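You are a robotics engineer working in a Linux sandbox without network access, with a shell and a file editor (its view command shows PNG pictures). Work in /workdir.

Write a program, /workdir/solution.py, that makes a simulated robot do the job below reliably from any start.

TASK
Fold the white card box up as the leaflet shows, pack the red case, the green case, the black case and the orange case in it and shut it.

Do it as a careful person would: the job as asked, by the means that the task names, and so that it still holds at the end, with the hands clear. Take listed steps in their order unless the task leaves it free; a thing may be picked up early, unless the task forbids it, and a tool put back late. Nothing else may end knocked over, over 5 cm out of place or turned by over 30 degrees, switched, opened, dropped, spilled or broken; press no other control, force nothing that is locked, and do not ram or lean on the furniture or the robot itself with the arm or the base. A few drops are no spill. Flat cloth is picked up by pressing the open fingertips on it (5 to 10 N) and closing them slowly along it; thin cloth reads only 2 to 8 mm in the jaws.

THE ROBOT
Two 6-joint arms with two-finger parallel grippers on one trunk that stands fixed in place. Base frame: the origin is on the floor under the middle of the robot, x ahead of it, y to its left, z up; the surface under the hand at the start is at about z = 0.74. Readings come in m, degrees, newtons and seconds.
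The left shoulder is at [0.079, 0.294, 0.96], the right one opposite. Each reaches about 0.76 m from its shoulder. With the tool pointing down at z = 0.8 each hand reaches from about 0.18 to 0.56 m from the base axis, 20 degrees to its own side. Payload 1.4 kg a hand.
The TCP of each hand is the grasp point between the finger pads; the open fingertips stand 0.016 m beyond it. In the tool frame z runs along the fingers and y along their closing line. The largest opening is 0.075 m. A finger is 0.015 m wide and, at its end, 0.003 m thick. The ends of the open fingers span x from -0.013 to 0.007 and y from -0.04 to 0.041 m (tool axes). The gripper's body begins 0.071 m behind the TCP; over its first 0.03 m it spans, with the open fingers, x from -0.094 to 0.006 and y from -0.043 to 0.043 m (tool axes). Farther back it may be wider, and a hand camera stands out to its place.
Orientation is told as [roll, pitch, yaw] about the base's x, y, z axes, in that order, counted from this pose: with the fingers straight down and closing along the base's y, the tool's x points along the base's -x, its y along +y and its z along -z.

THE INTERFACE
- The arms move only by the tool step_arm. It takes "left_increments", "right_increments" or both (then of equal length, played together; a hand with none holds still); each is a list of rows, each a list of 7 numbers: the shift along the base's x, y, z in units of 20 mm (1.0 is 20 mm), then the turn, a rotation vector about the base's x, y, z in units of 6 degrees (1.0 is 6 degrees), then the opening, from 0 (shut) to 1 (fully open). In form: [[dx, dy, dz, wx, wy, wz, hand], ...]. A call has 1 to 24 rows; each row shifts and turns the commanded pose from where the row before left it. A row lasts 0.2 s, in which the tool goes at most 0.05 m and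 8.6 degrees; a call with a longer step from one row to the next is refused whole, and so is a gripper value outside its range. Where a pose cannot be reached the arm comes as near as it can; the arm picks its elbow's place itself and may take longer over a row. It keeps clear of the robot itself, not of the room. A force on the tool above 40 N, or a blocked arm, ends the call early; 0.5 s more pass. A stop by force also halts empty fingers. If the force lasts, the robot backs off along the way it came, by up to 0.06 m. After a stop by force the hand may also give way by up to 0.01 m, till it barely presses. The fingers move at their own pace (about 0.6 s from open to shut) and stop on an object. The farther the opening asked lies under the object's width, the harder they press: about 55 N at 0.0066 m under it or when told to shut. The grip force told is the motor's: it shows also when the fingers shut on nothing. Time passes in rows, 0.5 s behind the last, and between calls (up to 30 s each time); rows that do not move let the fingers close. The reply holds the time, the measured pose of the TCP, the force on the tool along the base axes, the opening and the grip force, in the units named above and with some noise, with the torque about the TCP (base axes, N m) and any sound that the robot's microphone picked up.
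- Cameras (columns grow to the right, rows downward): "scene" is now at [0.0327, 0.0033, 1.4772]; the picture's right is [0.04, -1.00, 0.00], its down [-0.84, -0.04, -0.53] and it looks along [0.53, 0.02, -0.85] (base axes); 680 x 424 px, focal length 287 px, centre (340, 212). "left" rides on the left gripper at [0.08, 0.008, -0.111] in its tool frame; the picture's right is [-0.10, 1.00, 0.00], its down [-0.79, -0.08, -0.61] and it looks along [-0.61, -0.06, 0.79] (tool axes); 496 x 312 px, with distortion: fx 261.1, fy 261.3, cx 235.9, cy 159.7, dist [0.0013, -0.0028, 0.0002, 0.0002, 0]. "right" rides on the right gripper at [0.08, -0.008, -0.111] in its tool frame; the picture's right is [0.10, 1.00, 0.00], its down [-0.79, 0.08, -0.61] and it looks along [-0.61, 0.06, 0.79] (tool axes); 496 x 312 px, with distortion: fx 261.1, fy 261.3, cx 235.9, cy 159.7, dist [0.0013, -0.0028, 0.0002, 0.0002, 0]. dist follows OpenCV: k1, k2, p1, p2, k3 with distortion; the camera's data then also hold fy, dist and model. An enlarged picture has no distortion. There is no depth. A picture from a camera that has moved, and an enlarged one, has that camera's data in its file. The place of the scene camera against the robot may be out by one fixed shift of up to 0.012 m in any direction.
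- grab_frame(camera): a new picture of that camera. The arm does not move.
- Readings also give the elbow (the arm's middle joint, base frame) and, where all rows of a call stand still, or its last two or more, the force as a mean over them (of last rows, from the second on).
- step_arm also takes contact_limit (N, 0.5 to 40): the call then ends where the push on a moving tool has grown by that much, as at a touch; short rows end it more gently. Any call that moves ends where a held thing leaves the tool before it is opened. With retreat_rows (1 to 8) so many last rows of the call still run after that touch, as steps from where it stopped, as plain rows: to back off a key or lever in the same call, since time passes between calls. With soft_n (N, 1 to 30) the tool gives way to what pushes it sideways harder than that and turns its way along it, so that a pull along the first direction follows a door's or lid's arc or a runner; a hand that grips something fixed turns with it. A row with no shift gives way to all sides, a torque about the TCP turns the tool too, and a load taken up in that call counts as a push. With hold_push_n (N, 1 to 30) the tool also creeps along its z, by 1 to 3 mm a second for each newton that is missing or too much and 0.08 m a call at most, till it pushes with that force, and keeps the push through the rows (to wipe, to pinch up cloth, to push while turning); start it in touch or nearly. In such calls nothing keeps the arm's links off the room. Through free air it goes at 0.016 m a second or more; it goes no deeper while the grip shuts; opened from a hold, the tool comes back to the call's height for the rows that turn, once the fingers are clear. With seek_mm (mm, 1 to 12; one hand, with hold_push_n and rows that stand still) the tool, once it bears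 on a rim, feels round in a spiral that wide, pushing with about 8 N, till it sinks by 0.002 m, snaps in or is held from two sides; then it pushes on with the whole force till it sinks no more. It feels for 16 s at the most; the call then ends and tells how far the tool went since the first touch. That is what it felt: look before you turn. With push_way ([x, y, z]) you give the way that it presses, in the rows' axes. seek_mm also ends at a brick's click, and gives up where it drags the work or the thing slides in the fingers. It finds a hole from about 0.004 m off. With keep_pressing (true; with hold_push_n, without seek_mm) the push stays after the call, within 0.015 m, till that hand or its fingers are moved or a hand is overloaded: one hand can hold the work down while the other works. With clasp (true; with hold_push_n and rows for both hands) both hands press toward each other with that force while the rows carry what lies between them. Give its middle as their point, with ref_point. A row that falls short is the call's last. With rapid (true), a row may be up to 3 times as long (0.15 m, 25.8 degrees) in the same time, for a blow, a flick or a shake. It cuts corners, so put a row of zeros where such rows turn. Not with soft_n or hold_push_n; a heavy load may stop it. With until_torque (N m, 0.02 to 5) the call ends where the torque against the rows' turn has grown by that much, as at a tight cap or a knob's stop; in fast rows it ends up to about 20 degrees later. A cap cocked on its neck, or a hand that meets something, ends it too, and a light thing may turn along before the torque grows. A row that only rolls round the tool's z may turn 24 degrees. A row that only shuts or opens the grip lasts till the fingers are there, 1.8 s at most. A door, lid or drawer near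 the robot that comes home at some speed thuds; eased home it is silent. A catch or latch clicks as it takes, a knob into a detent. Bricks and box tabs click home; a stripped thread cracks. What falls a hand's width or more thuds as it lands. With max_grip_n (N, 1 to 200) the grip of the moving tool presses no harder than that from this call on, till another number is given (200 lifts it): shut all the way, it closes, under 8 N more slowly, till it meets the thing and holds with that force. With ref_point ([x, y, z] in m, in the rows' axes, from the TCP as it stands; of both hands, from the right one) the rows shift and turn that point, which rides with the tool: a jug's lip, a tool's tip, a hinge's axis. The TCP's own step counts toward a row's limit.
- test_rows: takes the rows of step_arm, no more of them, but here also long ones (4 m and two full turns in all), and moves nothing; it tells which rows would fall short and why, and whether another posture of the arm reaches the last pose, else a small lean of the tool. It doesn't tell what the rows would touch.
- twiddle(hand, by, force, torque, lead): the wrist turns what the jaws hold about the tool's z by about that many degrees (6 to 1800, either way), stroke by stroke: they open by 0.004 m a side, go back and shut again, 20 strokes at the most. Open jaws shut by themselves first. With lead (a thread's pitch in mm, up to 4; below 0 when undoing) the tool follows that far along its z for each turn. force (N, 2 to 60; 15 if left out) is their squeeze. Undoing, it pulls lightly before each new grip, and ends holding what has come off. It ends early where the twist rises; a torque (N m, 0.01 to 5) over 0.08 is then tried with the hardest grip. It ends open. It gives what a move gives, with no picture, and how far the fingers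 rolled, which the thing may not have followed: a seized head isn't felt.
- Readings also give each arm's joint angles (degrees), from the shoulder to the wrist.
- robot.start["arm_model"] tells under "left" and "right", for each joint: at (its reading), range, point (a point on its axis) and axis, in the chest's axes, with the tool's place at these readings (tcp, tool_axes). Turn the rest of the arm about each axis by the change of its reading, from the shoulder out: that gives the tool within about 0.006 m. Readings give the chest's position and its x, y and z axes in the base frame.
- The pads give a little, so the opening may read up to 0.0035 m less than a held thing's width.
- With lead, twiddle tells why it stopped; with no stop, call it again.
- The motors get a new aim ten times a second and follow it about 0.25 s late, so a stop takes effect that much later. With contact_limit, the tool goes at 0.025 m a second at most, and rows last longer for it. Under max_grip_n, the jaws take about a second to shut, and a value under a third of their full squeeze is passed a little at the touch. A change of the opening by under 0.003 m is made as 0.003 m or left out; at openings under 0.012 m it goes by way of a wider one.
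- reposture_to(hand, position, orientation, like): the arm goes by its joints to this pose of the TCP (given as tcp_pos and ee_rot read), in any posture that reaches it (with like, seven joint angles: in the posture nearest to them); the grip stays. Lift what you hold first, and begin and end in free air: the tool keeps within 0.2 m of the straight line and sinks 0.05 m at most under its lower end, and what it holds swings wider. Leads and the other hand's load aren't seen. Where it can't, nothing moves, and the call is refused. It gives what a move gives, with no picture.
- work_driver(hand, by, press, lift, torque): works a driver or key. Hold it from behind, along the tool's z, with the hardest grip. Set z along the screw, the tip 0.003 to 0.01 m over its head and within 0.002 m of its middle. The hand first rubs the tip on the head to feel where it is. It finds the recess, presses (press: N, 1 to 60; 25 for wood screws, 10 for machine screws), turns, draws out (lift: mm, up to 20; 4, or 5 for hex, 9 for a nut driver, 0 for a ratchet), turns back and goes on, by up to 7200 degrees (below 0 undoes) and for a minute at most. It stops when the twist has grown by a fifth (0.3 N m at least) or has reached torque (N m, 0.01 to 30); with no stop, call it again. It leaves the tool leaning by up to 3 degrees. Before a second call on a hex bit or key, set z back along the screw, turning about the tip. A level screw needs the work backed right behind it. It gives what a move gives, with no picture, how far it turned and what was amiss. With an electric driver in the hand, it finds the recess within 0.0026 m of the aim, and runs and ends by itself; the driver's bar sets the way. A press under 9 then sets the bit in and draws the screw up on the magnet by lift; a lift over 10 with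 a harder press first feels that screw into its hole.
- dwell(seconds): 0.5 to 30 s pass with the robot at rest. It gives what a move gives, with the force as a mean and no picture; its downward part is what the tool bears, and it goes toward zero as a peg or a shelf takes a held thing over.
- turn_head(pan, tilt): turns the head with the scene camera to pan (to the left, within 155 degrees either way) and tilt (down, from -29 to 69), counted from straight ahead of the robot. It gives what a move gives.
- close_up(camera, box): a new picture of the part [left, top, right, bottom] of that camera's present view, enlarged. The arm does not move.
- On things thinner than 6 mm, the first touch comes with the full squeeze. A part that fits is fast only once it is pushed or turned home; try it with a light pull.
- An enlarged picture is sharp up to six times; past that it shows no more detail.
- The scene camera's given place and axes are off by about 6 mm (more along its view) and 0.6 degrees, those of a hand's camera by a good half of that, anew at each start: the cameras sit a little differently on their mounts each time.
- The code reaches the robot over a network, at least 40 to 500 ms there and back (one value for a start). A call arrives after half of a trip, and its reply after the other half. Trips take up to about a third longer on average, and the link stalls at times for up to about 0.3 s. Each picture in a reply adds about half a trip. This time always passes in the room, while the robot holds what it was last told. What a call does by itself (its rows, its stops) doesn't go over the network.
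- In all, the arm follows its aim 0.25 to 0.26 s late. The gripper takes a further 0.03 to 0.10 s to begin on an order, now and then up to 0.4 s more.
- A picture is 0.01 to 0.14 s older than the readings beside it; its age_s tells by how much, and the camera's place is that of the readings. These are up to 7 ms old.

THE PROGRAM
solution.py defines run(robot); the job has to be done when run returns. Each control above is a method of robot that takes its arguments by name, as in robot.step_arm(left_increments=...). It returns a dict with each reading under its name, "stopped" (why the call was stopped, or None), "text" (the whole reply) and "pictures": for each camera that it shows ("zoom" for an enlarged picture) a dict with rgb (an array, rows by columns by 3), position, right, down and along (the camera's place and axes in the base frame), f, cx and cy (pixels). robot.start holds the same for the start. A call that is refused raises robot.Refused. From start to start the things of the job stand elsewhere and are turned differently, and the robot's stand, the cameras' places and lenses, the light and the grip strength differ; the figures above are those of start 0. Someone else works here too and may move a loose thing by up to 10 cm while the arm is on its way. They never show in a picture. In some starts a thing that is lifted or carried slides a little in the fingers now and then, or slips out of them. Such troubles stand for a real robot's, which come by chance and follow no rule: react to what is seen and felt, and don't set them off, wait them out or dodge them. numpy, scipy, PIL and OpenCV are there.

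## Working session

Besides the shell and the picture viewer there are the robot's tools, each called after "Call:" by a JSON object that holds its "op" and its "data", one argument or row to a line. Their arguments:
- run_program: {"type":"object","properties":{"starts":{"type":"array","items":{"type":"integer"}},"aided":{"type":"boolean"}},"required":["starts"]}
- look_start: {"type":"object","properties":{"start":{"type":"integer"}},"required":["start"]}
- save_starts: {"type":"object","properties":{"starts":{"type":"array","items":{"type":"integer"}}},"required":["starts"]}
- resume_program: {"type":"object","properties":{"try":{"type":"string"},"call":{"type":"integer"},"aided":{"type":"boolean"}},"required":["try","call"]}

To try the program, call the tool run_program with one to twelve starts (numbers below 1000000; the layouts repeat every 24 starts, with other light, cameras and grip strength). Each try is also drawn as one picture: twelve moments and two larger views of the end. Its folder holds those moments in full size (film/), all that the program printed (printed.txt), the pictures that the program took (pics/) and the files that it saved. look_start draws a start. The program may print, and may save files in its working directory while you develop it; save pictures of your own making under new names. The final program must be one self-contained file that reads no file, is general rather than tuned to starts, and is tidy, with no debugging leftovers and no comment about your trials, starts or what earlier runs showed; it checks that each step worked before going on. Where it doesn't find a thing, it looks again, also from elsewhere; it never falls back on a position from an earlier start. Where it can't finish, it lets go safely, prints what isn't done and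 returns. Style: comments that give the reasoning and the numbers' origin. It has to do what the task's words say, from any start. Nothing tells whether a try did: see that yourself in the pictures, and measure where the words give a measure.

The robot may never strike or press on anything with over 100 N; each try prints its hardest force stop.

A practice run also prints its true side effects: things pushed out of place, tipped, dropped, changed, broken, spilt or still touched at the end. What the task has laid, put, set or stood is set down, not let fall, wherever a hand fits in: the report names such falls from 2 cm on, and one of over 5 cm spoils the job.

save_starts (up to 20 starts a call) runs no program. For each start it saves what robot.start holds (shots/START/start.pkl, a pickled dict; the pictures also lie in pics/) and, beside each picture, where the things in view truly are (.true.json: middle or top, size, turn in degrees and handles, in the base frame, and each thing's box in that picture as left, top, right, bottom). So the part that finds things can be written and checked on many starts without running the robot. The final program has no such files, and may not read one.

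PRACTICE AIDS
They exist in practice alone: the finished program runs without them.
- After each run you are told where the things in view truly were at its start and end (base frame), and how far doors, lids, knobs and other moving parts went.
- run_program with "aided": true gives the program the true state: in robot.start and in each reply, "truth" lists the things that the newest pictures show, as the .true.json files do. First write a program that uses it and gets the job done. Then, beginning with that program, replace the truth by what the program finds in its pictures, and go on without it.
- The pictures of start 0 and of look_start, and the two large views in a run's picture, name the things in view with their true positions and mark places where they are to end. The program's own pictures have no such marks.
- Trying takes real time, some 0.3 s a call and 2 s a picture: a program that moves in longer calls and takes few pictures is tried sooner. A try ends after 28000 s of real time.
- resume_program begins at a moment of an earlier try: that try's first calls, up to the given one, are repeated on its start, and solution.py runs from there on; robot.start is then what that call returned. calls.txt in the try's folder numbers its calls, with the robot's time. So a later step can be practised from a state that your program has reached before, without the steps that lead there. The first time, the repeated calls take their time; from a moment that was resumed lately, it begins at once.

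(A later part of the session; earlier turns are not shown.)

```bash
cd /workdir; cat src/g_plan.py src/h_fold.py
```

```text
# ---------------------------------------------------------------- keeping clear

def balls(hand, way):
    """Centres and radii of balls round the arm at a waypoint, the fingers' ends left out.

    There are two sets of centres: the true pose, and the command that lies beyond it under a
    push. The robot's own check for self-contact goes by the command.
    """
    g = way.gap * 500
    on_tool = np.array([(-45, 0, -112, 50), (-45, 0, -150, 38), (80, 0, -127, 24), (35, 0, -125, 14)] + [
        ball for s in (1, -1) for ball in
        [(-10, s * (g + 3), -25, 16), (-22, s * (g + 8), -55, 28), (-40, s * (g + 8), -95, 32)]]) / 1000

    def centres(q):
        joints, _, p, R = chain(hand, q)
        links = [joints[a] + t * (joints[a + 1] - joints[a])
                 for a, parts in ((1, (0.6,)), (2, (0, .2, .4, .6, .8)), (3, (0, .5, 1))) for t in parts]
        return np.vstack([p + on_tool[:, :3] @ R.T, links])

    q = inverse(hand, way.p, way.R)
    true = centres(q)
    told = centres(q + bending(hand, q, way)) if way.push.any() else true
    return np.array([true, told]), np.r_[on_tool[:, 3], np.array([40, 50, 40, 40, 45, 55, 55, 55, 55]) / 1000]


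def all_balls(hand, ways):
    parts = [balls(hand, w) for w in ways]
    return np.concatenate([c for c, _ in parts], axis=1), np.concatenate([r for _, r in parts])


def apart(a, b):
    return (np.linalg.norm(a[0][:, :, None] - b[0][:, None], axis=3) - a[1][:, None] - b[1]).min()


def finger_room(way, points):
    """About how far the nearest of these points is from the hand."""
    if len(points) == 0:
        return 1.0
    x, y, z = ((points - way.p) @ way.R).T
    y, back = abs(y) - way.gap / 2, -z
    thickness = np.interp(back, [0, 0.028, 0.08], [0.002, 0.007, 0.025])
    finger = np.max([z, x - 0.007, (-0.005 - back - x) * 0.7, -0.09 - x, y - thickness, -y], axis=0)
    body = np.max([0.085 - back, x - 0.01, -0.096 - x, y - 0.04], axis=0)
    camera = np.linalg.norm(np.c_[x - 0.08, y + way.gap / 2, z + 0.127], axis=1) - 0.026
    return min(finger.min(), body.min(), camera.min())


def room(hand, way, points=()):
    """The least margin (m) to joint limits, the robot's own plate, the table and these points."""
    joints = spare(hand, way.p, way.R) - 2
    if joints < 0:
        return -1.0
    centres, radii = balls(hand, way)
    plate = np.hypot(np.maximum(centres[..., 0] - 0.155, 0), np.maximum(centres[..., 2] - 0.895, 0)) - radii
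    table = (centres[0, :, 2] - radii)[:4] - TABLE - 0.025
    return min(joints * 0.002, plate.min(), table.min(), finger_room(way, points))


def tool_at(point, R, gap=0.0, finger=0, push=(0, 0, 0)):
    """The waypoint that puts the lowest corner of a fingertip (0: of both, shut) at a point."""
    corner = np.array([-0.006 * np.clip(R[2, 0] / 0.1, -1, 1), finger * gap / 2, 0])
    return Way(point - R @ corner, R, gap, push)


def other(hand):
    return HANDS[hand == "left"]


class Hands(Eyes):
    """Moves from place to place, and the hold on the box."""

    angles, box = {}, Frame(0, 0, 0)

    def obstacles(self, leave=()):
        return self.box(standing_edges(self.angles, leave))

    def safe_height(self):
        return max(TABLE + 0.06, self.obstacles()[:, 2].max(initial=0) + 0.035)

    def swing(self, hand, a, b):
        """Waypoints from a to b with the joints turning evenly."""
        qa, qb = inverse(hand, a.p, a.R), inverse(hand, b.p, b.R)
        count = int(deg(abs(qb - qa).max()) / 4) + 1
        ways = []
        for t in np.arange(1, count + 1) / count:
            p, R = forward(hand, qa + t * (qb - qa))
            p[2] = max(p[2], a.p[2] + t * (b.p[2] - a.p[2]))
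            ways.append(Way(p, R, a.gap + t * (b.gap - a.gap)))
        return ways

    def raised(self, hand, way):
        """The same pose, higher than the box; drawn in toward the shoulder if the arm is too short."""
        p = np.r_[way.p[:2], max(way.p[2], self.safe_height())]
        for _ in range(20):
            if spare(hand, p, way.R) > 1:
                break
            p = p + 0.005 * unit([0.06 - p[0], 0.3 * SIDE[hand] - p[1], 0])
        return Way(p, way.R, way.gap)

    def routes(self, hand, start, end):
        """Ways up, across and down: direct, drawn aside, and by the parking place."""
        first, last = self.raised(hand, start), self.raised(hand, end)
        aside = [self.raised(hand, Way(w.p + [0, 0.06 * SIDE[hand], 0], w.R, w.gap)) for w in (first, last)]
        for stops in ([], aside, [Way(*PARK[hand], end.gap)]):
            if all(spare(hand, w.p, w.R) > 0 for w in stops):
                across = [w for a, b in zip([first] + stops, stops + [last]) for w in self.swing(hand, a, b)]
                yield [first] + across + [Way(end.p, end.R, end.gap)]

    def flights(self, ends):
        """Paths that take one hand or both to their waypoints, together or in turn: the roomiest first."""
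        options = {h: self.routes(h, self.arm[h].goal, ends[h]) if h in ends else [[self.arm[h].goal]] for h in HANDS}
        options = [[(r, [balls(h, w) for w in r], min([room(h, w) for w in r[1:-2]] + [0.0])) for r in o] for h, o in options.items()]
        found = []
        for (left, left_balls, left_room), (right, right_balls, right_room) in product(*options):
            n, m = len(left), len(right)
            orders = [(np.linspace(0, n - 1, max(n, m)).round(), np.linspace(0, m - 1, max(n, m)).round()),
                      (np.arange(n + m - 1), np.arange(n + m - 1) - n + 1), (np.arange(n + m - 1) - m + 1, np.arange(n + m - 1))]
            for i, k in orders[:3 if len(ends) == 2 else 1]:
                i, k = np.clip(i, 0, n - 1).astype(int), np.clip(k, 0, m - 1).astype(int)
                gaps = [apart(left_balls[a], right_balls[b]) for a, b in zip(i[::2], k[::2])]
                tight = np.sum(np.maximum(0.05 - np.array(gaps), 0) ** 2)
                paths = {"left": [left[a] for a in i], "right": [right[b] for b in k]}
                found.append((10 * tight - left_room - right_room + 2e-4 * len(i), {h: paths[h] for h in ends}))
        return [paths for _, paths in sorted(found, key=lambda option: option[0])]

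    def allowed(self, paths, then=None):
        """Ask the robot whether it would pass through these poses, each hand 3 mm nearer to the other."""
        rows = {}
        for h in paths:
            count = min(len(paths[h]), 24 - len(then[h]) if then else 24)
            ways = [paths[h][i] for i in np.linspace(0, len(paths[h]) - 1, count).round().astype(int)] + (then[h] if then else [])
            rows[h + "_increments"] = self.arm[h].trial_rows(ways, [0, -0.003 * SIDE[h] * bool(then), 0])
        try:
            text = self.robot.test_rows(**rows)["text"]
        except self.robot.Refused as e:
            print(e)
            return False
        if "fall short" in text: print('      ', text[:20], text[text.index('('):][:80])
        return "fall short" not in text

    def plan_flight(self, ends, then=None, tries=8):
        return next((paths for paths in self.flights(ends)[:tries] if self.allowed(paths, then)), None)

    def fly(self, ends):
        paths = self.plan_flight(ends)
        if paths is None:
            raise Trouble("no free way for the arms")
        self.travel(paths)

    def park(self, hands=HANDS):
        """Hands out of the head camera's way."""
        ends = {h: Way(*PARK[h], self.arm[h].goal.gap) for h in hands if np.linalg.norm(self.arm[h].goal.p - PARK[h][0]) > 0.01}
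        if ends:
            self.fly(ends)

    def plan_hold(self, hand, spots, work, force=16):
        """The pose for pressing on one of these spots that keeps farthest from the other hand's work."""
        points = self.obstacles()
        busy = all_balls(other(hand), work)
        best = (-1, None)
        for rank, spot in enumerate(spots):
            for yaw in range(-120, 121, 30):
                for roll in (-35, -20, 0, 20, 35):
                    for pitch in (-25, -12, 0, 15):
                        way = tool_at(self.box(*spot, CARD), from_angles(roll, pitch, yaw), push=(0, 0, -force))
                        margin = min(room(hand, way, points), 0.015)
                        if margin > max(best[0] - 0.003, -0.02):
                            gap = apart(balls(hand, way), busy)
                            score = min(margin, gap) + 0.05 * min(gap, 0.05) - 2e-5 * np.hypot(roll, pitch) - 0.001 * rank
                            best = max(best, (score, way), key=lambda pair: pair[0])
        return best

    def hold(self, hand, way, work=None):
        """Press the box on the table with the shut fingers."""
        self.fly({hand: Way(way.p + [0, 0, 0.012], way.R, 0.0), **({other(hand): work} if work else {})})
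        self.move({hand: [Way(way.p, way.R), way]}, step=0.005)

    def let_go(self, hand):
        self.move({hand: [Way(), Way(self.arm[hand].goal.p + [0, 0, 0.01])]})


# ---------------------------------------------------------------- folding a panel up from the table

class Crease:
    """Waypoints for one finger's inner face at a crease, in the upright plane across it."""

    def __init__(self, box, name, hand, flip, lean, along=0.0):
        _, middle, out, outline = PANELS[name]
        self.name, self.hand, self.flip, self.lean, self.along = name, hand, flip, lean, along
        self.length = max(((PANELS[n][3] - middle) @ out).max() for n in family(name))
        self.lift = 1.2 * np.ptp(outline @ np.cross([0, 0, 1], out)) / self.length
        self.table, self.shift, self.rest = 0.0, 0.0, 0.0
        self.put(box)

    def put(self, box):
        _, middle, out, _ = PANELS[self.name]
        self.site = Frame(*box(middle)[:2], box.yaw + np.arctan2(out[1], out[0]))

    def at(self, r, z, push=(0, 0), tilt=9, gap=0.045):
        R = rot_y(rad(tilt)) @ rot_x(rad(-self.flip * self.lean)) @ from_angles(0, 0, -90 * self.flip)
        return tool_at(self.site(r + self.shift, self.along, z + self.table), self.site.R @ R, gap, self.flip, self.site.R @ [push[0], 0, push[1]])

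    def finger(self, arm):
        """Where the working fingertip is: outward from the crease, and above the table."""
        p, R = arm.pose()
        r, _, z = self.site.local(2 * p - tool_at(p, R, arm.goal.gap, self.flip).p)
        return r - self.shift, z - self.table

    def strain(self, angle):
        """The share of its full resistance that the crease gives at an angle: it rests at 0.59 of its last bend beyond 14 degrees."""
        return np.clip((angle - self.rest) / (0.7 * self.rest + 14), 0, 1)

    def edge(self, angle, depth=0.0, press=None):
        """The fingertip depth below the panel's edge, pressing toward the crease and lifting by friction."""
        c, s = np.cos(rad(angle)), np.sin(rad(angle))
        lift = self.lift * (self.strain(angle) if self.rest else min(1, 0.5 + angle / 20)) * (1 - angle / 500)
        push = (0, 0) if press is None else (-press * c - lift * s, -press * s + lift * c)
        return self.at(self.length * c + CARD / 2 * s - 0.1 * depth, self.length * s - depth, push)

    def down(self, angle, effort=1.0):
        """The fingertip on the panel's outer face, pushing about square to it.

        The push leans toward the crease while the panel is upright, so that the finger gets a
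        deeper hold, and away from it later, so that the finger doesn't slide off backward.
        """
        c, s = np.cos(rad(angle)), np.sin(rad(angle))
        force, reach = effort * self.lift / 0.66, 0.66 * self.length
        inward = np.interp(angle, [90, 120, 160], [0.25, 0, -0.25])
        return self.at(reach * c + CARD / 2 * s, reach * s + CARD / 2 * (1 - c), force * np.array([-s - inward * c, c - inward * s]))

    def outline(self, top):
        ways = [self.at(self.length + 0.012, 0), self.edge(25, 0, min(2 + 2.7 * self.lift, 15)), self.edge(min(top, 90), 0.012)]
        if top < 50:
            return ways[:2]
        if self.name == "front wall":
            return ways + [self.at(0.046, 0.01, tilt=-17), self.at(0.013, 0.047, tilt=0), self.at(0.006, 0.025, tilt=0)]
        return ways + [self.down(top)]


class Folder(Hands):
    def plan_fold(self, name, spots, top, alongs=(0.0,), force=16):
        """Choose hand and poses for a fold, and the other hand's hold."""
        points, options = self.obstacles(family(name)), []
        for hand in HANDS:
            for flip in (1, -1):
                for lean in (0, 12, 24, -12, -24):
                    for along in alongs:
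                        crease = Crease(self.box, name, hand, flip, lean, along)
                        margin = min(min(room(hand, w, points) for w in crease.outline(top)), 0.012)
                        if margin > 0:
                            options.append((margin - 1e-4 * abs(lean), crease))
        options.sort(key=lambda option: -option[0])
        best = (-1, None, None)
        for hand in HANDS:
            for score, crease in [o for o in options if o[1].hand == hand][:2]:
                margin, hold = self.plan_hold(other(hand), spots, crease.outline(top), force)
                if margin > 0:
                    best = max(best, (score + margin, crease, hold), key=lambda option: option[0])
        return best

    def reach_edge(self, crease, angle, depth):
        """Bring the fingertip to the edge of a panel that stands at this angle; a flat one along the table."""
        hand = crease.hand
        r, z = crease.length * np.cos(rad(angle)), crease.length * np.sin(rad(angle)) - depth
        down = 0 if angle else -2
        self.move({hand: [crease.at(r + 0.012, z), crease.at(r + 0.010, z, (0, down))]}, step=0.005)
        if down:
            crease.table += crease.finger(self.arm[hand])[1]
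        self.move({hand: crease.at(r, z, (-1, down / 2))}, step=0.004)

    def pry(self, crease):
        """Bend a flat panel far enough that a gap stays under its edge."""
        hand, arm, length = crease.hand, self.arm[crease.hand], crease.length
        press = min(2 + 2.7 * crease.lift, 15)
        self.reach_edge(crease, 0, 0)
        self.move({hand: crease.at(length, 0, (-press, -2))})
        for angle in range(12, 66, 6):
            self.move({hand: [crease.edge(angle - d, 0, press) for d in ((8, 4, 0) if angle == 12 else (0,))]})
            r, z = crease.finger(arm)
            if np.hypot(r, z) < length - 0.01:
                self.move({hand: [crease.at(r, z + 0.005), crease.at(length + 0.012, z + 0.005)]})
                return
            if z > length * np.sin(rad(36 if crease.name == 'wall top' else 25)):
                break
        self.move({hand: [crease.edge(4, 0, 0.7 * press), crease.at(length + 0.010, 0.004)]}, step=0.004)

    def bend(self, crease, start, top):
        """Get under the raised edge, push the panel on to top degrees, and ease it back.

        Let go at once, the panel snaps back and loses some of its set.
        """
        hand, length = crease.hand, crease.length
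        depth = min(length * np.sin(rad(start)) - 0.001, 0.35 * length)
        crease.rest = start

        def lifting(angle):
            return crease.edge(angle, depth, crease.lift * np.interp(angle, [20, 60], [1.5, 0.3]))

        self.reach_edge(crease, start, depth)
        if start < 25:
            self.move({hand: lifting(start)}, step=0.004)
            crease.shift += np.clip(crease.finger(self.arm[hand])[0] - length * np.cos(rad(start + 5)), -0.006, 0.006)
        ways = [lifting(a) for a in np.arange(start, 60, 8.0)]
        ways += [crease.down(a, crease.strain(a) * np.interp(a, [85, 115], [0.85, 1]))
                 for a in np.linspace(max(start, 80), min(top, 164), 9)]
        self.crease = crease
        done = self.follow(hand, dense(ways, 0.004))
        if done and top > 164:
            self.move({hand: crease.down(top, 1.7)}, step=0.0015)
            self.trace(hand)
        self.peek(crease.name)
        if done:
            crease.rest = 0.6 * (top - 12)
            self.move({hand: [crease.down(a, 0.8 * crease.strain(a)) for a in np.linspace(top - 10, crease.rest - 20, 6)]}, step=0.003)
        else:
            self.move({hand: Way(*self.arm[hand].pose())}, step=0.003)
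        return done
```

```bash
cd /workdir; cat src/i_ears.py src/j_carry.py src/k_wall.py src/l_lid.py
```

```text
# ---------------------------------------------------------------- the ears

class Gate:
    """The two fingers astride a side wall: the inner one sweeps the ear in, the outer one backs the wall."""

    # mm beyond the ear's crease and inward from the wall, opening, outward lean, push along and across
    SWEEP = [(40, -26, 20, 17, 0, 0), (40, 0, 20, 17, 0, 0.8), (33, 18, 24, 17, -0.6, 0.7), (20, 27, 55, 10, -1.2, 0),
             (2, 27, 60, 4, -1.4, -0.5), (-11, 26, 60, 3, -1.4, -0.6), (-12, 25, 28, 3, -1.4, 0), (-28, 25, 28, 3, -2.3, 0)]
    PINCH = [(-28, 1.5, 0, 3, -1, 0)]
    BACK = [(-28, 25, 28, 3, 0, 0), (-12, 25, 28, 3, 0, 0), (-4, 28, 55, 3, 0, 0), (12, 28, 55, 3, 0, 0)]

    def __init__(self, name, hand, flip, pitch):
        self.name, self.hand, self.flip, self.pitch = name, hand, flip, pitch
        self.end, self.side = np.sign(PANELS[name][1][:2])

    def axes(self, beyond):
        """The tool's axes, and how far the finger's leading edge stands before its middle at the ear's top."""
        pitch = self.pitch * np.interp(beyond, [15, 40], [1, 0.4 if self.pitch > 15 else 1])
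        R = rot_y(rad(self.end * pitch)) @ from_angles(0, 0, 90 - 90 * self.flip)
        rim = np.array([[6, 0, 0], [6, 0, -17], [-6, 0, 0], [-23, 0, -17]]) @ R.T
        return R, (-self.end * rim[:, 0]).max()

    def ways(self, box, table):
        """Waypoints by the inner finger's leading edge, its tip 22 mm above the table."""
        out = []
        for beyond, inward, gap, lean, along, across in table:
            R, lead = self.axes(beyond)
            R = rot_x(rad(-self.side * lean)) @ R
            point = np.array([self.end * (58.5 + beyond + lead), self.side * (86.5 - inward), 22])
            middle = (point + gap / 2 * self.side * R[:, 1] * np.sign(R[1, 1])) / 1000
            out.append(Way(box(middle), box.R @ R, gap / 1000, box.R @ [self.end * along, -self.side * across, 0]))
        return out


class Ears(Folder):
    def plan_ear(self, name):
        points = self.obstacles(family(PANELS[name][0]))
        side = np.sign(PANELS[name][1][1])
        best = (-1, None, None)
        for hand in HANDS:
            options = []
            for flip in (1, -1):
                for pitch in (-20, -10, 0, 10, 20, 30):
                    gate = Gate(name, hand, flip, pitch)
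                    ways = gate.ways(self.box, [Gate.SWEEP[i] for i in (0, 2, 3, 4, 7)])
                    margin = min(min(room(hand, w, points) for w in ways), 0.006)
                    options.append((margin - 5e-4 * gate.axes(0)[1] - 5e-5 * abs(pitch), margin, gate, ways))
            score, margin, gate, ways = max(options, key=lambda option: option[0])
            if margin > 0:
                margin, hold = self.plan_hold(other(hand), [(0, -0.04 * side), (0, -0.02 * side)], ways)
                if margin > 0:
                    best = max(best, (score + margin, gate, hold), key=lambda option: option[0])
        return best

    def sweep_ear(self, gate, first=0):
        hand, ways = gate.hand, gate.ways(self.box, Gate.SWEEP[first:])
        self.fly({hand: ways[0]})
        self.move({hand: ways[1:]}, step=0.006)

        self.move({hand: gate.ways(self.box, Gate.PINCH)}, step=0.003, rest=2, max_grip_n=15)

        self.move({hand: gate.ways(self.box, Gate.BACK)}, step=0.004)


# ---------------------------------------------------------------- moving the box and the cases

def between(a, b, t):
    return Frame(a.x + t * (b.x - a.x), a.y + t * (b.y - a.y), a.yaw + t * wrap(b.yaw - a.yaw))


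def riding(frame, grip, lift=0.0, gap=None):
    """The waypoint of a grip that is given in a frame."""
    return Way(frame(grip.p) + [0, 0, lift], frame.R @ grip.R, grip.gap if gap is None else gap)


class Carrier(Ears):
    def wall_grips(self):
        """Grips from above on the standing walls, 22 mm deep, in the box frame."""
        for name in ("left side", "right side"):
            angle, s = self.angles.get(name, 0), np.sign(PANELS[name][1][1])
            if angle > 55:
                for lean in (90 - angle, 0):
                    for yaw in (0, 180):
                        for pitch in (0, 15, -15):
                            point = np.array([0, s * (0.0865 + 0.02 * np.sin(rad(lean))), 0.021])
                            yield name, Way(point, rot_x(rad(-s * lean)) @ from_angles(0, pitch, yaw), 0.035), 1e-4 * abs(pitch) + 0.002 * (lean == 0)

    def plan_carry(self, target):
        best = (-1, None, None)
        for name, grip, cost in self.wall_grips():
            points = self.obstacles([name])
            for hand in HANDS:
                margins = [room(hand, riding(self.box, grip), points)]
                margins += [room(hand, riding(between(self.box, target, t), grip)) for t in (0.33, 0.67, 1)]
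                best = max(best, (min(*margins, 0.012) - cost, hand, grip), key=lambda option: option[0])
        return best

    def carry(self, hand, grip, target):
        """Slide the box to a new place by one of its walls."""
        self.fly({hand: riding(self.box, grip)})
        self.move({hand: Way(gap=0.0)}, rest=4, max_grip_n=20)
        count = int(max(np.hypot(target.x - self.box.x, target.y - self.box.y) / 0.03, abs(wrap(target.yaw - self.box.yaw)) / 0.15)) + 1
        path = [riding(between(self.box, target, t), grip, 0.004, 0.0) for t in np.linspace(0, 1, count + 1)]
        self.move({hand: path + [riding(target, grip, 0, 0.0)]}, step=0.01, spin=3.0)
        self.move({hand: Way(gap=grip.gap)}, rest=2)
        self.box = target

    def move_case(self, hand, grip, start, end):
        self.fly({hand: riding(start, grip, 0.025, 0.062)})
        self.move({hand: riding(start, grip, 0, 0.062)}, step=0.008)
        self.move({hand: Way(gap=0.0)}, rest=4, max_grip_n=15)
        self.fly({hand: riding(end, grip, 0.015, 0.0)})
        self.move({hand: [riding(end, grip, 0, 0.0), Way(push=(0, 0, -1.5))]}, step=0.005)
        self.move({hand: Way(gap=0.050)}, rest=2)
        self.move({hand: riding(end, grip, 0.03, 0.050)})

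    def plan_case(self, hand, start, ends, points=()):
        best = (-1, None, None)
        for quarter in range(4):
            for pitch in (0, -15, -30, 15):
                grip = Way((0, 0, 0.006), from_angles(0, pitch, 90 * quarter), 0.062)
                first = room(hand, riding(start, grip))
                for end in ends:
                    score = min(first, room(hand, riding(end, grip, 0, 0.05), points), 0.01) - 1e-4 * abs(pitch)
                    best = max(best, (score, grip, end), key=lambda option: option[0])
        return best


# ---------------------------------------------------------------- the front wall

class Roller(Carrier):
    def kink(self, crease):
        """Pinch the standing wall's upper part and bend it in against the wall."""
        hand = crease.hand

        def pinch(wall, tilt, gap, push=(0, 0)):
            r, z = 0.046 * np.cos(rad(wall)), 0.046 * np.sin(rad(wall)) + CARD / 2
            return crease.at(r + max(gap, CARD) / 2, z, push, tilt, max(gap, CARD)).after(Way(gap=0)), gap

        def held(wall, tilt, gap=0.0, push=(0, 0)):
            way = crease.at(0.046 * np.cos(rad(wall)) + gap / 2, 0.046 * np.sin(rad(wall)) + CARD / 2, push, tilt, gap)
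            return way

        self.move({hand: [held(78, 9, 0.02, (-1, 0)), held(78, 9, 0.02, (-1, 0)), held(78, 9, 0.0)]}, step=0.006, max_grip_n=30, rest=3)
        self.trace(hand); self.peek('front wall')
        self.move({hand: [held(55, -5), held(30, -12), held(8, -17, 0, (0, -2))]}, step=0.004, spin=3.0, rest=1)
        self.trace(hand); self.peek('front wall')
        self.move({hand: [held(20, -10), held(33, 0)]}, step=0.004, spin=3.0)
        self.move({hand: held(33, 0, 0.03)}, rest=2)
        self.move({hand: Way(self.arm[hand].goal.p + [0, 0, 0.06])})
        self.peek('front wall')

    def roll_over(self, crease):
        """The outer finger stands the wall up, then the inner one rolls its upper part down over the ears."""
        hand = crease.hand

        def tip(r, z, tilt, gap, *push):
            """By the tip of the finger that is nearer to the floor's middle."""
            return crease.at((r + gap * np.cos(rad(tilt))) / 1000, (z - gap * np.sin(rad(tilt))) / 1000, push or (0, 0), tilt, gap / 1000)

        self.fly({hand: tip(72, 50, 20, 44)})
        self.move({hand: [tip(53, 53, 20, 44, -0.5, 0), tip(33, 61, 20, 44, -1.4, 0), tip(12, 65, 20, 44, -2, -1.2),
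                          tip(-9, 61, 20, 44, -2, -3), tip(-20, 55, 20, 44, -1, -6)]}, step=0.005)
        self.trace(hand); self.peek('front wall')
        self.angles.update({"front wall": 78, "wall top": 66, "inner wall": 19})
        self.let_go(other(hand))
        for name in ("left side", "right side"):
            self.press_side(other(hand), name)
            self.trace(hand); self.peek('front wall')
        self.park([other(hand)])
        checkpoint(self, 'seated')
        self.roll_home(crease)

    def roll_home(self, crease):
        hand = crease.hand

        def tip(r, z, tilt, gap, *push):
            """By the tip of the finger that is nearer to the floor's middle."""
            return crease.at((r + gap * np.cos(rad(tilt))) / 1000, (z - gap * np.sin(rad(tilt))) / 1000, push or (0, 0), tilt, gap / 1000)

        self.move({hand: [tip(-25, 45, 15, 36, 1, -6.5), tip(-28, 35, 8, 32, 1, -7.5), tip(-27, 25, 0, 30, 1, -6.5)]}, step=0.004, max_grip_n=200)
        self.trace(hand); self.peek('front wall')
        self.move({hand: [tip(-31, 13, 0, 33, 0.5, -6), tip(-31, 3, 0, 33, 0, -4)]}, step=0.004)
        self.trace(hand); self.peek('front wall')
        self.move({hand: tip(-4, 3, 0, 0, 0, -2)}, rest=4, step=0.005)
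        checkpoint(self, 'shut')
        for gap in (0.0, 0.0045, 0.008, 0.0112):
            self.move({hand: Way(gap=gap, push=(0, 0, -2))}, rest=6)
            self.trace(hand); self.peek('front wall')
            print(self.reply[hand + '_grip_force'])
        self.move({hand: tip(-14, 3, 0, 22)}, rest=2)
        self.trace(hand); self.peek('front wall')
        self.move({hand: tip(-35, 6, 0, 60)}, rest=2)

    def press_side(self, hand, name):
        """Push a side wall upright for a moment, clear of the other hand."""
        points, there = self.obstacles([name]), balls(other(hand), self.arm[other(hand)].goal)
        back = -np.sign(PANELS[name][1][1])
        best = (-1, None)
        for flip in (1, -1):
            for lean in (-30, -20, -10, 0, 10, 20, 30):
                for along in (0, 0.015, 0.03):
                    crease = Crease(self.box, name, hand, flip, lean, back * along)
                    ways = [crease.at(0.026, 0.028, (0, 0), 5, 0.04), crease.at(0.001, 0.028, (-2.2, 0), 0, 0.03)]
                    margin = min(min(room(hand, w, points) for w in ways), 0.008)
                    if margin > 0:
                        margin = min(margin, *(apart(balls(hand, w), there) for w in ways))
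                    best = max(best, (margin - 0.05 * along - 2e-5 * abs(lean), ways, flip, lean, along), key=lambda option: option[0])
        print(name, best[0], best[2:])
        ways = best[1]
        self.fly({hand: ways[0]})
        self.move({hand: ways[1]}, step=0.005, rest=1)
        self.trace(hand); self.peek('front wall')
        self.move({hand: ways[0]}, step=0.006)

    def plan_press_top(self, hand):
        """Shut fingers that lean over the floor, their sloping edge across the top of the front wall."""
        there = balls(other(hand), self.arm[other(hand)].goal)
        best = (-1, None)
        for v in (-0.07, -0.055, -0.04, 0.04, 0.055, 0.07):
            for yaw in (-30, -15, 0, 15, 30):
                for pitch in (20, 28, 36):
                    for roll in (-20, -10, 0, 10, 20):
                        R = self.box.R @ from_angles(roll, pitch, yaw)
                        way = Way(self.box(-0.055, v, 0.048) - R @ [-0.014, 0, -0.008], R, 0.0)
                        margin = min(room(hand, way), 0.01)
                        if margin > 0:
                            margin += min(apart(balls(hand, way), there), 0.03) - 1e-4 * (abs(roll) + pitch) - 0.05 * abs(v)
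                        best = max(best, (margin, way, v, yaw, pitch, roll), key=lambda option: option[0])
        print(best[0], best[2:], apart(balls(hand, best[1]), there))
        return best[1]


# ---------------------------------------------------------------- the lid

LID, FLAP, HEIGHT = 0.112, 0.035, 0.0445


class Hinge(Crease):
    """The back wall and the lid as one chain, pushed by the fingers from behind."""

    TILT, REACH = 32, 0.06

    def __init__(self, box, hand, flip, lean, along):
        super().__init__(box, "back wall", hand, flip, lean, along)

    def at(self, r, z, push=(0, 0), gap=0.0):
        return super().at(r, z, push, self.TILT, gap)

    def on_flap(self, angle, flap, gap=0.0, lift=0.0, off=0.0):
        """The fingers astride the flap, 18 mm deep less off, with the back wall raised by angle.

        The push is square to the lid: the back wall's crease then has the longer lever and
        yields, while the lid's own only flexes by some 9 degrees.
        """
        slopes = rad(np.cumsum([angle, min(angle, 9) * (lift > 0), flap]))
        r, z = np.array([np.cos(slopes), np.sin(slopes)]) @ [0.043, LID, 0.017 + off]
        way = Crease.at(self, r, z + CARD / 2, lift * np.array([-np.sin(slopes[1]), np.cos(slopes[1])]), 90 - deg(slopes[2]), 0.0)
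        way.p, way.gap = self.site(r, self.along, z + CARD / 2), gap
        return way

    def on_lid(self, slope, gap=0.0, push=(0, 0)):
        """The leading fingertip on the lid, slope degrees open; the other one trails by gap."""
        c, s = np.cos(rad(slope)), np.sin(rad(slope))
        r, z = -self.REACH * c + CARD / 2 * s, HEIGHT + self.REACH * s + CARD / 2 * c
        push = np.add(push, (-np.interp(slope, [24, 45, 90], [0.9, 1.4, 3.1]), -3 * min(2 * c, 1)))
        return self.at(r + gap * np.cos(rad(self.TILT)), z - gap * np.sin(rad(self.TILT)), push, gap)

    def astride(self, slope, push=(0, 0)):
        """One fingertip on the lid and one behind the back wall."""
        gap = 0.066
        z = HEIGHT + CARD / 2 + (gap * np.cos(rad(self.TILT)) - CARD / 2) * np.tan(rad(slope))
        return self.at(CARD / 2, z - gap * np.sin(rad(self.TILT)), np.add(push, (0, -3)), gap)


class Tuck(Crease):
    """The shut fingers on the flap's outer face, from the front."""

    def __init__(self, box, hand, flip, lean, along):
        super().__init__(box, "front wall", hand, flip, lean, along)

    def on_flap(self, slope, bend, off=0.0):
        """With the lid slope degrees open and the flap bent by bend; off is a distance from its face."""
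        lever, c, s = 0.024, np.cos(rad(bend - slope)), np.sin(rad(bend - slope))
        r = LID * np.cos(rad(slope)) + lever * c + (CARD / 2 + off) * s - 0.123
        z = HEIGHT + LID * np.sin(rad(slope)) - lever * s + (CARD / 2 + off) * c
        force = 0.17 / lever * self.strain(bend)
        return self.at(r, z, (-force * s, -force * c), 35, 0.0)


class Closer(Roller):
    def paddles(self, hand, yaws, force):
        """Poses of the shut fingers with the end of their sloping edge on the top of the front wall."""
        for v, yaw, pitch, roll in product((-0.05, -0.025, 0, 0.025, 0.05), yaws, (28, 36), (-15, 0, 15)):
            R = self.box.R @ from_angles(roll, pitch, yaw)
            way = Way(self.box(-0.051, v, 0.046) - R @ [-0.006, 0, 0], R, 0.0, self.box.R @ [3.5, 0, -force])
            if room(hand, way) > 0.004:
                yield way, 1e-4 * (abs(roll) + 0.3 * abs(wrap(yaw, 180))) + 0.2 * abs(v)

    def plan_lid(self, hand):
        options = []
        for flip, lean in product((1, -1), (0, 12, -12)):
            hinge = Hinge(self.box, hand, flip, lean, 0)
            flap = self.angles["flap"]
            ways = [hinge.on_flap(0, flap, 0.024, 0, 0.03), hinge.on_flap(0, flap), hinge.on_flap(55, flap, 0, 1.3), hinge.at(0.16, 0.05),
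                    hinge.on_lid(90), hinge.on_lid(40)]
            margin = min(*(room(hand, w) for w in ways + [hinge.astride(24, (-7, 0)), hinge.astride(0, (0, -6))]), 0.015)
            if margin > 0:
                busy = all_balls(hand, ways)
                for hold, cost in self.paddles(other(hand), (150, 165, 180, 195, 210), 24):
                    options.append((margin + min(apart(balls(other(hand), hold), busy), 0.04) - cost - 2e-4 * abs(lean), hinge, hold, ways))
        for _, hinge, hold, ways in sorted(options, key=lambda option: -option[0])[:10]:
            ends = {hand: ways[0], other(hand): Way(hold.p + [0, 0, 0.012], hold.R, 0.0)}
            paths = self.plan_flight(ends, {hand: ways, other(hand): [hold] * len(ways)}, 2)
            if paths:
                return hinge, hold, paths
        raise Trouble("no way to get at the lid")

    def raise_lid(self, hinge, hold, paths):
        hand = hinge.hand
        self.travel(paths)
        self.settle([other(hand)])
        self.move({other(hand): [Way(hold.p, hold.R), hold]}, step=0.005)
        flap = self.angles["flap"]
        self.move({hand: hinge.on_flap(0, flap, 0.024)}, step=0.008)
        self.move({hand: Way(gap=0.0)}, rest=4, max_grip_n=15)
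        self.trace(hand); self.peek('back wall')
        self.move({hand: [hinge.on_flap(a, flap, 0, 1.3 * min(a / 12, 1)) for a in (4, 9, 16, 24, 34, 44, 55)]}, step=0.008, spin=3.0)
        self.trace(hand); self.peek('back wall')
        self.move({hand: [hinge.on_flap(44, flap, 0, 0.8), hinge.on_flap(27, flap), hinge.on_flap(27, flap, 0.03)]}, step=0.008, spin=3.0, rest=1)
        self.move({hand: [hinge.on_flap(27, flap, 0.03, 0, 0.03), hinge.at(0.19, 0.11), hinge.at(0.16, 0.05)]})
        self.trace(hand); self.peek('back wall')
        self.move({hand: [hinge.at(0.12, 0.05, (-1, 0)), hinge.at(0.09, 0.055, (-1.8, 0)), hinge.at(0.062, 0.058, (-2.2, 0))]}, step=0.008)
        self.trace(hand); self.peek('back wall')
        self.move({hand: [hinge.at(0.045, 0.08, (-2.2, 0)), hinge.at(0.02, 0.098, (-2.2, 0))]}, step=0.008)
        self.trace(hand); self.peek('back wall')
        self.move({hand: [hinge.on_lid(s) for s in (90, 75, 60, 50, 40)]}, step=0.006)
        self.trace(hand); self.peek('back wall')
        self.move({hand: hinge.on_lid(40, GAP)}, step=0.006)
        self.let_go(other(hand))
        away = self.arm[other(hand)].goal
        self.move({other(hand): Way(away.p + self.box.R @ [-0.06, 0, 0.02])})
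        self.move({hand: [hinge.on_lid(24, GAP), hinge.astride(24, (-1, 0))]}, step=0.005)
        self.trace(hand); self.peek('back wall')

    def tuck_in(self, hinge, tuck, bend):
        back, front = hinge.hand, tuck.hand
        outward, stiffen = hinge.site.R[:, 0], [0.0]

        def backing(way, slope=24):
            """The hand behind the box answers the push on the flap, and keeps its place."""
            stiffen[0] -= 0.7 * SOFTEST * self.arm[back].miss() @ outward
            return {back: hinge.astride(slope, (stiffen[0] - max(way.push @ outward, 1), 0))}

        self.fly({front: tuck.on_flap(24, tuck.rest, 0.015)})
        self.crease = tuck
        self.follow(front, dense([tuck.on_flap(24, a) for a in np.linspace(tuck.rest, bend, 8)], 0.003), backing=backing)
        self.trace(back); self.peek('back wall')
        low = tuck.on_flap(17, bend)
        low.push = self.arm[front].goal.push + [0, 0, -1]
        behind = backing(low, 14)
        behind[back].push += [0, 0, -2]
        self.move({front: low, **behind}, step=0.003)
        self.trace(front); self.trace(back); self.peek('back wall')
        self.move({front: Way(), back: hinge.astride(11, (-1, -2))}, step=0.003)
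        self.move({front: Way(low.p - 0.03 * outward + [0, 0, 0.015])})
        self.trace(back); self.peek('back wall')
        self.move({back: hinge.astride(0, (-1, -5))}, step=0.003)
        self.trace(back); self.peek('back wall')
```

```bash
cd /workdir; cat src/z_dev.py src/x1.py; echo ------; cat src_ctx7/d_cal.py; echo -----; cat dev/fake.py; ls dev runs | head -150
```

```text
import pickle, glob, sys
from PIL import Image
np.set_printoptions(precision=2, suppress=True, linewidth=200)
class Tap:
    def __init__(s, robot, n=0):
        s._r = robot; s.n = n; s.start = robot.start; s.Refused = robot.Refused; s.truth = robot.start.get('truth'); s.t = 0
    def __getattr__(s, name):
        f = getattr(s._r, name)
        def g(**k):
            s.n += 1
            r = f(**k)
            if r.get('pictures'): s.truth = r.get('truth')
            s.t = r.get('time', s.t)
            return r
        return g
def checkpoint(j, name):
    d = {k: v for k, v in j.__dict__.items() if k not in ('robot', 'crease', 'trace', 'send')}
    pickle.dump((j.robot.n, plainify(d)), open(f'ck_{name}.pkl', 'wb')); print('CK', name, j.robot.n, j.robot.t)
def plainify(o):
    if type(o).__name__ in ('Arm', 'Way', 'Frame', 'View'): return {'__c': type(o).__name__, 'd': plainify(o.__dict__)}
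    if isinstance(o, dict): return {k: plainify(v) for k, v in o.items()}
    if isinstance(o, (list, tuple)): return type(o)(plainify(v) for v in o)
    return o
def revive(o):
    if isinstance(o, dict) and '__c' in o:
        c = globals()[o['__c']]; x = c.__new__(c); x.__dict__.update(revive(o['d'])); o['__c'] == 'Way' and x.__dict__.setdefault('twist', np.zeros(3)); return x
    if isinstance(o, dict): return {k: revive(v) for k, v in o.items()}
    if isinstance(o, (list, tuple)): return type(o)(revive(v) for v in o)
    return o
def restore(cls, robot, run, name):
    n, d = pickle.load(open(glob.glob(f'/workdir/runs/{run:03d}_*/ck_{name}.pkl')[0], 'rb'))
    j = cls.__new__(cls); j.__dict__.update(revive(d)); j.robot = Tap(robot, n); return j
def state(j):
    t = j.robot.truth or []
    sh = lambda n: ''.join(w[0] for w in n[15:].split()) + ('' if n[15:] != 'left side' else '')
    return ' '.join(f"{sh(o['name'])}={o['now']:.0f}" for o in t if 'now' in o and 'box' in o['name']) + ' ' + str([(o['centre'], o['yaw'] + 90, o['tilt']) for o in t if o['name'] == 'white card box'])
def snap(j, name, at=(0, 0, .02), r=.1, cam='scene'):
    v = j.look_at(j.box(np.array(at) + np.array([[r, r, 0], [-r, -r, 0], [r, -r, 0], [-r, r, 0]]) * [.6, 1, 1]), 0) if cam == 'scene' else j.look(cam)
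    Image.fromarray(v.rgb).save(name + '.png')
    pickle.dump(plainify(dict(view=v, box=j.box, truth=j.robot.truth, arm=j.arm)), open(name + '.pkl', 'wb'))
    print(name, j.robot.t, state(j)); return v
def tell(j, tag, hs=HANDS):
    print(tag, *[f"{h[0]}: {j.box.local(j.arm[h].pose()[0])*1000} miss{j.arm[h].miss()@j.box.R*1000} load{j.arm[h].load()@j.box.R} gap{j.arm[h].gap*1000:.1f}" for h in hs])
def W(j, p, rpy=None, gap=None, push=(0, 0, 0), off=(0, 0, 0)):
    R = j.box.R @ (from_angles(*rpy) if len(np.shape(rpy)) == 1 else rpy)
    return Way(j.box(np.array(p) / 1000) - R @ np.array(off) / 1000, R, None if gap is None else gap / 1000, j.box.R @ np.array(push, float))
def ang(j, name, at=(0, 0, .02), r=.05, save=None):
    v = j.look_at(j.box(np.array(at) + np.array([[r, r, 0], [-r, -r, 0]])), 0)
    if save: Image.fromarray(v.rgb).save(save + '.png')
    return ([o['now'] for o in j.robot.truth if o['name'] == 'white card box ' + name] or [None])[0]
def where(j):
    j.look('scene'); return [(o['centre'], round(o['yaw'] + 90, 1)) for o in j.robot.truth if o['name'] == 'white card box']

TRUE = {n: 'white card box ' + n.replace('wing', 'lid wing').replace('flap', 'lid flap') for n in PANELS}
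def true_box(t):
    b = [o for o in t if o['name'] == 'white card box'][0]
    yaw = rad(b['yaw'] + 90); P = []; Q = []
    for n in ('left side', 'right side', 'front wall', 'back wall'):
        for o in t:
            if o['name'] == TRUE[n]: P.append(PANELS[n][1][:2]); Q.append(o['pivot'][:2])
    P = np.array(P + [[0, 0]]); Q = np.array(Q + [b['centre'][:2]])
    f = least_squares(lambda x: np.r_[(P @ rot_z(x[2])[:2, :2].T + x[:2] - Q).ravel(), (x[2] - yaw) * .06], [*b['centre'][:2], yaw]).x
    return Frame(*f), b['tilt']
def cheat(j, tag=None):
    v = j.look_at(j.box(np.array([[-.15, .13, 0], [-.15, -.13, 0], [.25, .12, 0], [.25, -.12, 0]])), 0)
    t = j.robot.truth
    if not any(o['name'] == 'white card box' for o in t): j.look('scene'); t = j.robot.truth
    prior = (j.box, dict(j.angles))
    b, tilt = true_box(t); j.box = Frame(b.x + .0041, b.y + .0038, b.yaw + rad(.3))
    j.angles = dict(j.angles); j.angles.update({n: o['now'] for n in PANELS for o in t if o['name'] == TRUE[n] and 'now' in o})
    j.cases = dict(getattr(j, 'cases', {})); j.cases.update({o['name'][:-5]: Frame(o['centre'][0] + .004, o['centre'][1] + .004, rad(o['yaw'])) for o in t if o['name'].endswith(' case')})
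    if tag:
        Image.fromarray(v.rgb).save(tag + '.png')
        pickle.dump(plainify(dict(view=v, box=j.box, angles=j.angles, truth=t, arm=j.arm, prior=prior)), open(tag + '.pkl', 'wb'))
    print('>', tag, round(j.robot.t), j.box, tilt, ' '.join(f"{''.join(w[0] for w in n.split()) if ' ' in n else n}={a:.0f}" for n, a in j.angles.items() if abs(a) > .5))
def tracer(j, hand):
    a = j.arm[hand]; print('   ', hand[0], (j.box.local(a.pose()[0]) * 1000).round(), 'miss', (a.miss() @ j.box.R * 1000).round(), 'push', (a.goal.push @ j.box.R).round(1), 'load', (a.load() @ j.box.R).round(1), round(a.gap * 1000, 1), *[l for l in j.reply['text'].split('\n') if 'ound' in l or 'lick' in l])
def peek(j, name, only=None):
    j.k = getattr(j, 'k', 0) + 1
    v = j.look_at(j.box(PANELS[name][1] + np.array([[.07, .07, 0], [-.07, -.07, .05]])), 0); Image.fromarray(v.rgb).save(f'p{j.k:02d}.png')
    print('        ', j.k, ' '.join(f"{''.join(w[0] for w in n.split()) if ' ' in n else n}={o['now']:.0f}" for n in PANELS for o in j.robot.truth if o['name'] == TRUE[n] and 'now' in o and (abs(o['now']) > .5) and n in getattr(j, 'only', PANELS)))
Body.peek = peek; Body.trace = tracer

def log(*a):
    with open('log.txt', 'a') as f: print(*a, file=f)
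def ctrace(j, h):
    c = j.crease; a = j.arm[h]
    log(' ', c.name, h[0], (np.array(c.finger(a)) * 1000).round(), 'miss', (a.miss() @ c.site.R * 1000)[::2].round(), 'shift', round(c.shift * 1000, 1), round(c.table * 1000, 1), 'push', (a.goal.push @ c.site.R)[::2].round(1), 'F', (a.force @ c.site.R).round())
def keep(j, v, tag):
    Image.fromarray(v.rgb).save(tag + '.png')
    pickle.dump(plainify(dict(view=v, box=j.box, angles=j.angles, truth=j.robot.truth, arm=j.arm)), open(tag + '.pkl', 'wb'))
def run(robot):
    import io, contextlib
    j = Closer(Tap(robot))
    out = io.StringIO()
    with contextlib.redirect_stdout(out):
        j.park()
        j.calibrate()
    log(out.getvalue())
    checkpoint(j, 'cal')
    keep(j, j.look('scene'), 'full'); t = j.robot.truth
    b = true_box(t)[0]
    print('err', np.array([(j.box.x - b.x) * 1000, (j.box.y - b.y) * 1000, deg(wrap(j.box.yaw - b.yaw))]), len(j.raw[0]), list(j.raw[1]))
    keep(j, j.look_at([[.2, .45, TABLE], [.2, -.4, TABLE], [.78, .45, TABLE], [.78, -.4, TABLE]], 0), 'area')
    for o in t:
        if o['name'].endswith(' case'):
            keep(j, j.look_at(np.array(o['centre']) + [[.05, .05, 0], [-.05, -.05, 0]], 0), o['name'][:-5])
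------


# ---------------------------------------------------------------- finding one's place

APEX = np.array([[0.006, 0.0385, -0.0005], [0.006, -0.0385, -0.0005]])   # open fingertips in a hand picture
PARK = {h: (np.array([0.27, 0.40 * SIDE[h], 0.93]), DOWN) for h in HANDS}


class Eyes(Body):
    """The body with its cameras, and the calibration of both on the flat blank."""

    def __init__(self, robot):
        super().__init__(robot)
        self.mount = {}
        for h in HANDS:
            view, (p, R) = View(robot.start["pictures"][h]), self.arm[h].told
            self.mount[h] = ((view.place - p) @ R, R.T @ view.axes)
        self.scene_error = np.zeros(6)
        self.overview = self.corrected(View(robot.start["pictures"]["scene"]), "scene")

    def corrected(self, view, camera):
        if camera == "scene":
            view.place = view.place + self.scene_error[:3]
            view.axes = turn(self.scene_error[3:]) @ view.axes
        else:
            p, R = self.arm[camera].pose()
            view.place, view.axes = p + R @ self.mount[camera][0], R @ self.mount[camera][1]
        return view

    def look(self, camera, box=None):
        if box is None:
            picture = self.robot.grab_frame(camera=camera)["pictures"][camera]
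        else:
            picture = self.robot.close_up(camera=camera, box=[int(b) for b in box])["pictures"]["zoom"]
        view = self.corrected(View(picture), camera)
        if camera == "scene" and box is None:
            self.overview = view
        return view

    def look_at(self, points, border=6):
        """An enlarged scene picture that holds these points."""
        uv = self.overview.pixel(np.atleast_2d(points))
        size = np.array(self.overview.rgb.shape[1::-1])
        middle, half = (uv.min(0) + uv.max(0)) / 2, (uv.max(0) - uv.min(0)) / 2 + border
        half = size * min(max((half / size).max(), 1 / 12), 0.5)
        middle = np.clip(middle, half, size - half)
        return self.look("scene", np.r_[middle - half, middle + half])

    def park(self, hands=HANDS):
        self.travel({h: Way(*PARK[h]) for h in hands})

    def calibrate(self):
        """Joint offsets, camera mounts and the blank's place, from views of the flat blank."""
        score, frame = find_blank(self.look("scene"))
        print('blank', score, frame)
        scene = self.look_at(frame(np.c_[OUTLINE, np.zeros(len(OUTLINE))]), 10)
        told = (scene.place, scene.axes)
        print('scene', fit_camera(scene, frame, (14, 8, 4, 3)))
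        shots, tips = [], {}
        for h in HANDS:
            s = SIDE[h]
            middle = frame(0.03, 0, 0)
            for i, (yaw, pitch, roll, height) in enumerate([(-30, -10, 0, .10), (0, -5, 22, .12), (20, -22, -10, .11), (-45, -25, -15, .13), (-85, -10, 0, .11), (-70, -5, 25, .13), (-40, 12, 0, .12)]):
                R = from_angles(s * roll, pitch, s * yaw)
                sight = R @ self.mount[h][1] @ unit([0, -0.2, 1])
                eye = middle + sight * (height + 0.12) / sight[2]
                p = eye - R @ self.mount[h][0]
                toward = unit([0.06 - p[0], 0.3 * s - p[1], 0])
                while spare(h, p, R) < 8 and np.linalg.norm(p[:2] - middle[:2]) < 0.2:
                    p = p + 0.01 * toward
                if spare(h, p, R) < 8:
                    continue
                self.travel({h: Way(p, R, GAP)})
                view = self.look(h)
                count = fit_camera(view, frame, (30, 15, 8, 4, 3))
                print(h, i, count, p, self.arm[h].miss() * 1000)
                if count > 60:
                    shots.append((h, self.arm[h].q, self.arm[h].way.copy(), frame.local(view.place), frame.R.T @ view.axes, view.spread))
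                if h not in tips:
                    view = self.look(h, (140, 100, 340, 225))
                    p, R = self.arm[h].pose()
                    found = [finger_apex(view, uv) for uv in view.pixel(p + APEX @ R.T)]
                    if all(uv is not None for uv in found):
                        tips[h] = (np.array(found) - view.centre) / view.f
            self.park([h])
        self.raw = (shots, tips, dict(self.mount), frame)
        x = solve_calibration(shots, tips, self.mount, frame)
        for h, part in zip(HANDS, x[:24].reshape(2, 12)):
            self.arm[h].offset = part[:6]
            self.mount[h] = (self.mount[h][0] + part[6:9], turn(part[9:]) @ self.mount[h][1])
            self.arm[h].goal = Way(*self.arm[h].pose(), self.arm[h].goal.gap)
        self.box = Frame(*x[24:27])
        place, axes = self.box(frame.local(scene.place)), self.box.R @ frame.R.T @ scene.axes
        self.scene_error = np.r_[place - told[0], turn_vector(axes @ told[1].T)]
        print('box', self.box, 'scene', self.scene_error[:3] * 1000, deg(self.scene_error[3:]))


def solve_calibration(shots, tips, mounts, frame):
    def misses(x, raw=False):
        box, out, plain = Frame(*x[24:27]), [], []
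        parts = dict(zip(HANDS, x[:24].reshape(2, 12)))
        eye = {h: (mounts[h][0] + parts[h][6:9], turn(parts[h][9:]) @ mounts[h][1]) for h in HANDS}
        for (h, q, way, place, axes, _), weight in zip(shots, weights):
            p, R = forward(h, q + parts[h][:6] + sag(h, q))
            miss = np.r_[p + R @ eye[h][0] - box(place), turn_vector(R @ eye[h][1] @ (box.R @ axes).T)]
            out.append(weight @ miss)
            plain.append(np.r_[miss[:3] * 1000, deg(miss[3:])])
        for h, seen in tips.items():
            d = (APEX - eye[h][0]) @ eye[h][1]
            out.append((d[:, :2] / d[:, 2:] - seen).ravel() / 0.002)
        if raw:
            return np.array(plain), out[len(shots):]
        prior = np.r_[np.full(6, 0.03), np.full(3, 0.004), np.full(3, 0.007)]
        return np.r_[np.concatenate(out), x[:24] / np.r_[prior, prior]]

    weights = []
    for h, q, _, place, _, spread in shots:
        points, axes, _, _ = chain(h, q)
        play = np.c_[np.cross(axes, frame(place) - points), axes].T * rad([0.15, 0.08, 0.08, 0.1, 0.1, 0.1])
        weights.append(np.linalg.cholesky(np.linalg.inv(spread + play @ play.T + np.diag([3e-4] * 3 + [1e-3] * 3) ** 2)).T)
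    fit = least_squares(misses, np.r_[np.zeros(24), frame.x, frame.y, frame.yaw], loss="soft_l1", f_scale=2, x_scale=0.01)
    plain, tip = misses(fit.x, True)
    print('cal rms', plain.std(0), tip)
    for part in fit.x[:24].reshape(2, 12):
        print('  ', deg(part[:6]), part[6:9] * 1000, deg(part[9:]))
    return fit.x
-----
"""Runs solution.py against a contact-free kinematic stand-in, to catch coding errors."""
import sys, os, pickle, runpy, numpy as np
os.chdir('/tmp'); sys.path.insert(0,'/workdir')
import solution as S
from scipy.spatial.transform import Rotation
class Fake:
    Refused = RuntimeError
    def __init__(s, start=11):
        s.start = pickle.load(open(f'/workdir/shots/{start}/start.pkl','rb')); s.t=0
        s.st = {h: [np.array(s.start[h+'_tcp_pos']), S.from_angles(*s.start[h+'_ee_rot']), 1.0] for h in S.HANDS}
    def reply(s):
        r = dict(stopped=None, text='', time=s.t, pictures={}, truth=[])
        for h,(p,R,g) in s.st.items():
            r[h+'_tcp_pos']=list(p); r[h+'_ee_rot']=list(Rotation.from_matrix(R@S.DOWN).as_euler('xyz',degrees=True)); r[h+'_opening']=g*.075
            r[h+'_wrist_force']=[0,0,0]; r[h+'_joint angles']=[0]*7; r[h+'_grip_force']=0
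        return r
    def step_arm(s, **k):
        for h in S.HANDS:
            rows = k.get(h+'_increments', [])
            assert len(rows)<=24
            for row in rows:
                assert np.linalg.norm(row[:3])*.02<=.05 and np.linalg.norm(row[3:6])*6<=8.6, ('row too long',h,row)
                s.st[h]=[s.st[h][0]+np.array(row[:3])*.02, S.turn(np.radians(row[3:6])*6)@s.st[h][1], row[6]]
            n=len(rows)
        s.t+=.2*max(len(k.get(h+'_increments',[])) for h in S.HANDS)+.7
        return s.reply()
    def test_rows(s, **k): return dict(text='every row is in reach')
    def dwell(s, **k): return s.reply()
    def turn_head(s, **k): return s.reply()
    def grab_frame(s, camera): return dict(pictures={camera:s.start['pictures'][camera]}, truth=[])
    def close_up(s, camera, box): return dict(pictures={'zoom':s.start['pictures'][camera]}, truth=[])
f=Fake()
old=S.restore
def restore(cls, robot, run, name):
    j=old(cls,robot,run,name)
    for h in S.HANDS:
        p,R=j.arm[h].command; f.st[h]=[p-R@S.TIP,R,j.arm[h].gap/.075]
    return j
S.restore=restore
S.cheat=lambda j,tag=None: ([j.angles.setdefault(n,0) for n in S.PANELS], j.__dict__.setdefault('cases',dict(green=S.Frame(.328,.166,-.16),red=S.Frame(.374,.252,.7),black=S.Frame(.371,-.205,2.3),orange=S.Frame(.516,-.233,-2))))
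S.Body.peek=lambda j,n:None
S.tracer=S.Body.trace=lambda j,h:None
S.run(f)
dev:
cal10.pkl
e1.py
e2.py
e3.py
fake.py
kin.py
lib.py
probe_s.pkl
rect.npy
rob.py
slot.py
t1.py
t2.py
t_cal.py
t_cal2.py
t_cal3.py
t_cal4.py
t_cal5.py
t_cal6.py
t_cal7.py
t_cal8.py
t_col.py
t_kp.py
t_probe.py
t_probe2.py
t_rect.py
t_sight.py
t_sight2.py
t_sight3.py
t_tip.py
tops.py
vis.py

runs:
001_start0
004_start0
005_start10
006_start11
007_start11
008_start11
009_start11
010_start11
011_start11
012_start11
013_start11
014_start11
015_start11
016_start11
017_start11
018_start11
019_start11
020_start11
021_start11
022_start11
023_start11
024_start11
025_start11
026_start11
027_start11
028_start11
029_start11
030_start11
031_start11
032_start11
033_start11
034_start11
035_start11
036_start11
037_start11
038_start11
039_start11
040_start11
041_start11
042_start11
043_start11
044_start11
045_start11
046_start11
047_start11
048_start11
049_start11
050_start11
051_start11
052_start11
053_start11
054_start11
055_start11
056_start11
057_start11
058_start11
059_start11
060_start11
061_start11
062_start11
063_start11
064_start11
065_start11
066_start11
067_start11
068_start11
069_start11
070_start11
071_start11
072_start11
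073_start11
074_start11
075_start11
076_start11
077_start11
078_start11
079_start11
080_start11
081_start11
082_start11
083_start11
084_start0
084_start1
084_start10
084_start13
084_start14
084_start2
084_start3
084_start4
084_start5
084_start6
084_start7
084_start9
```

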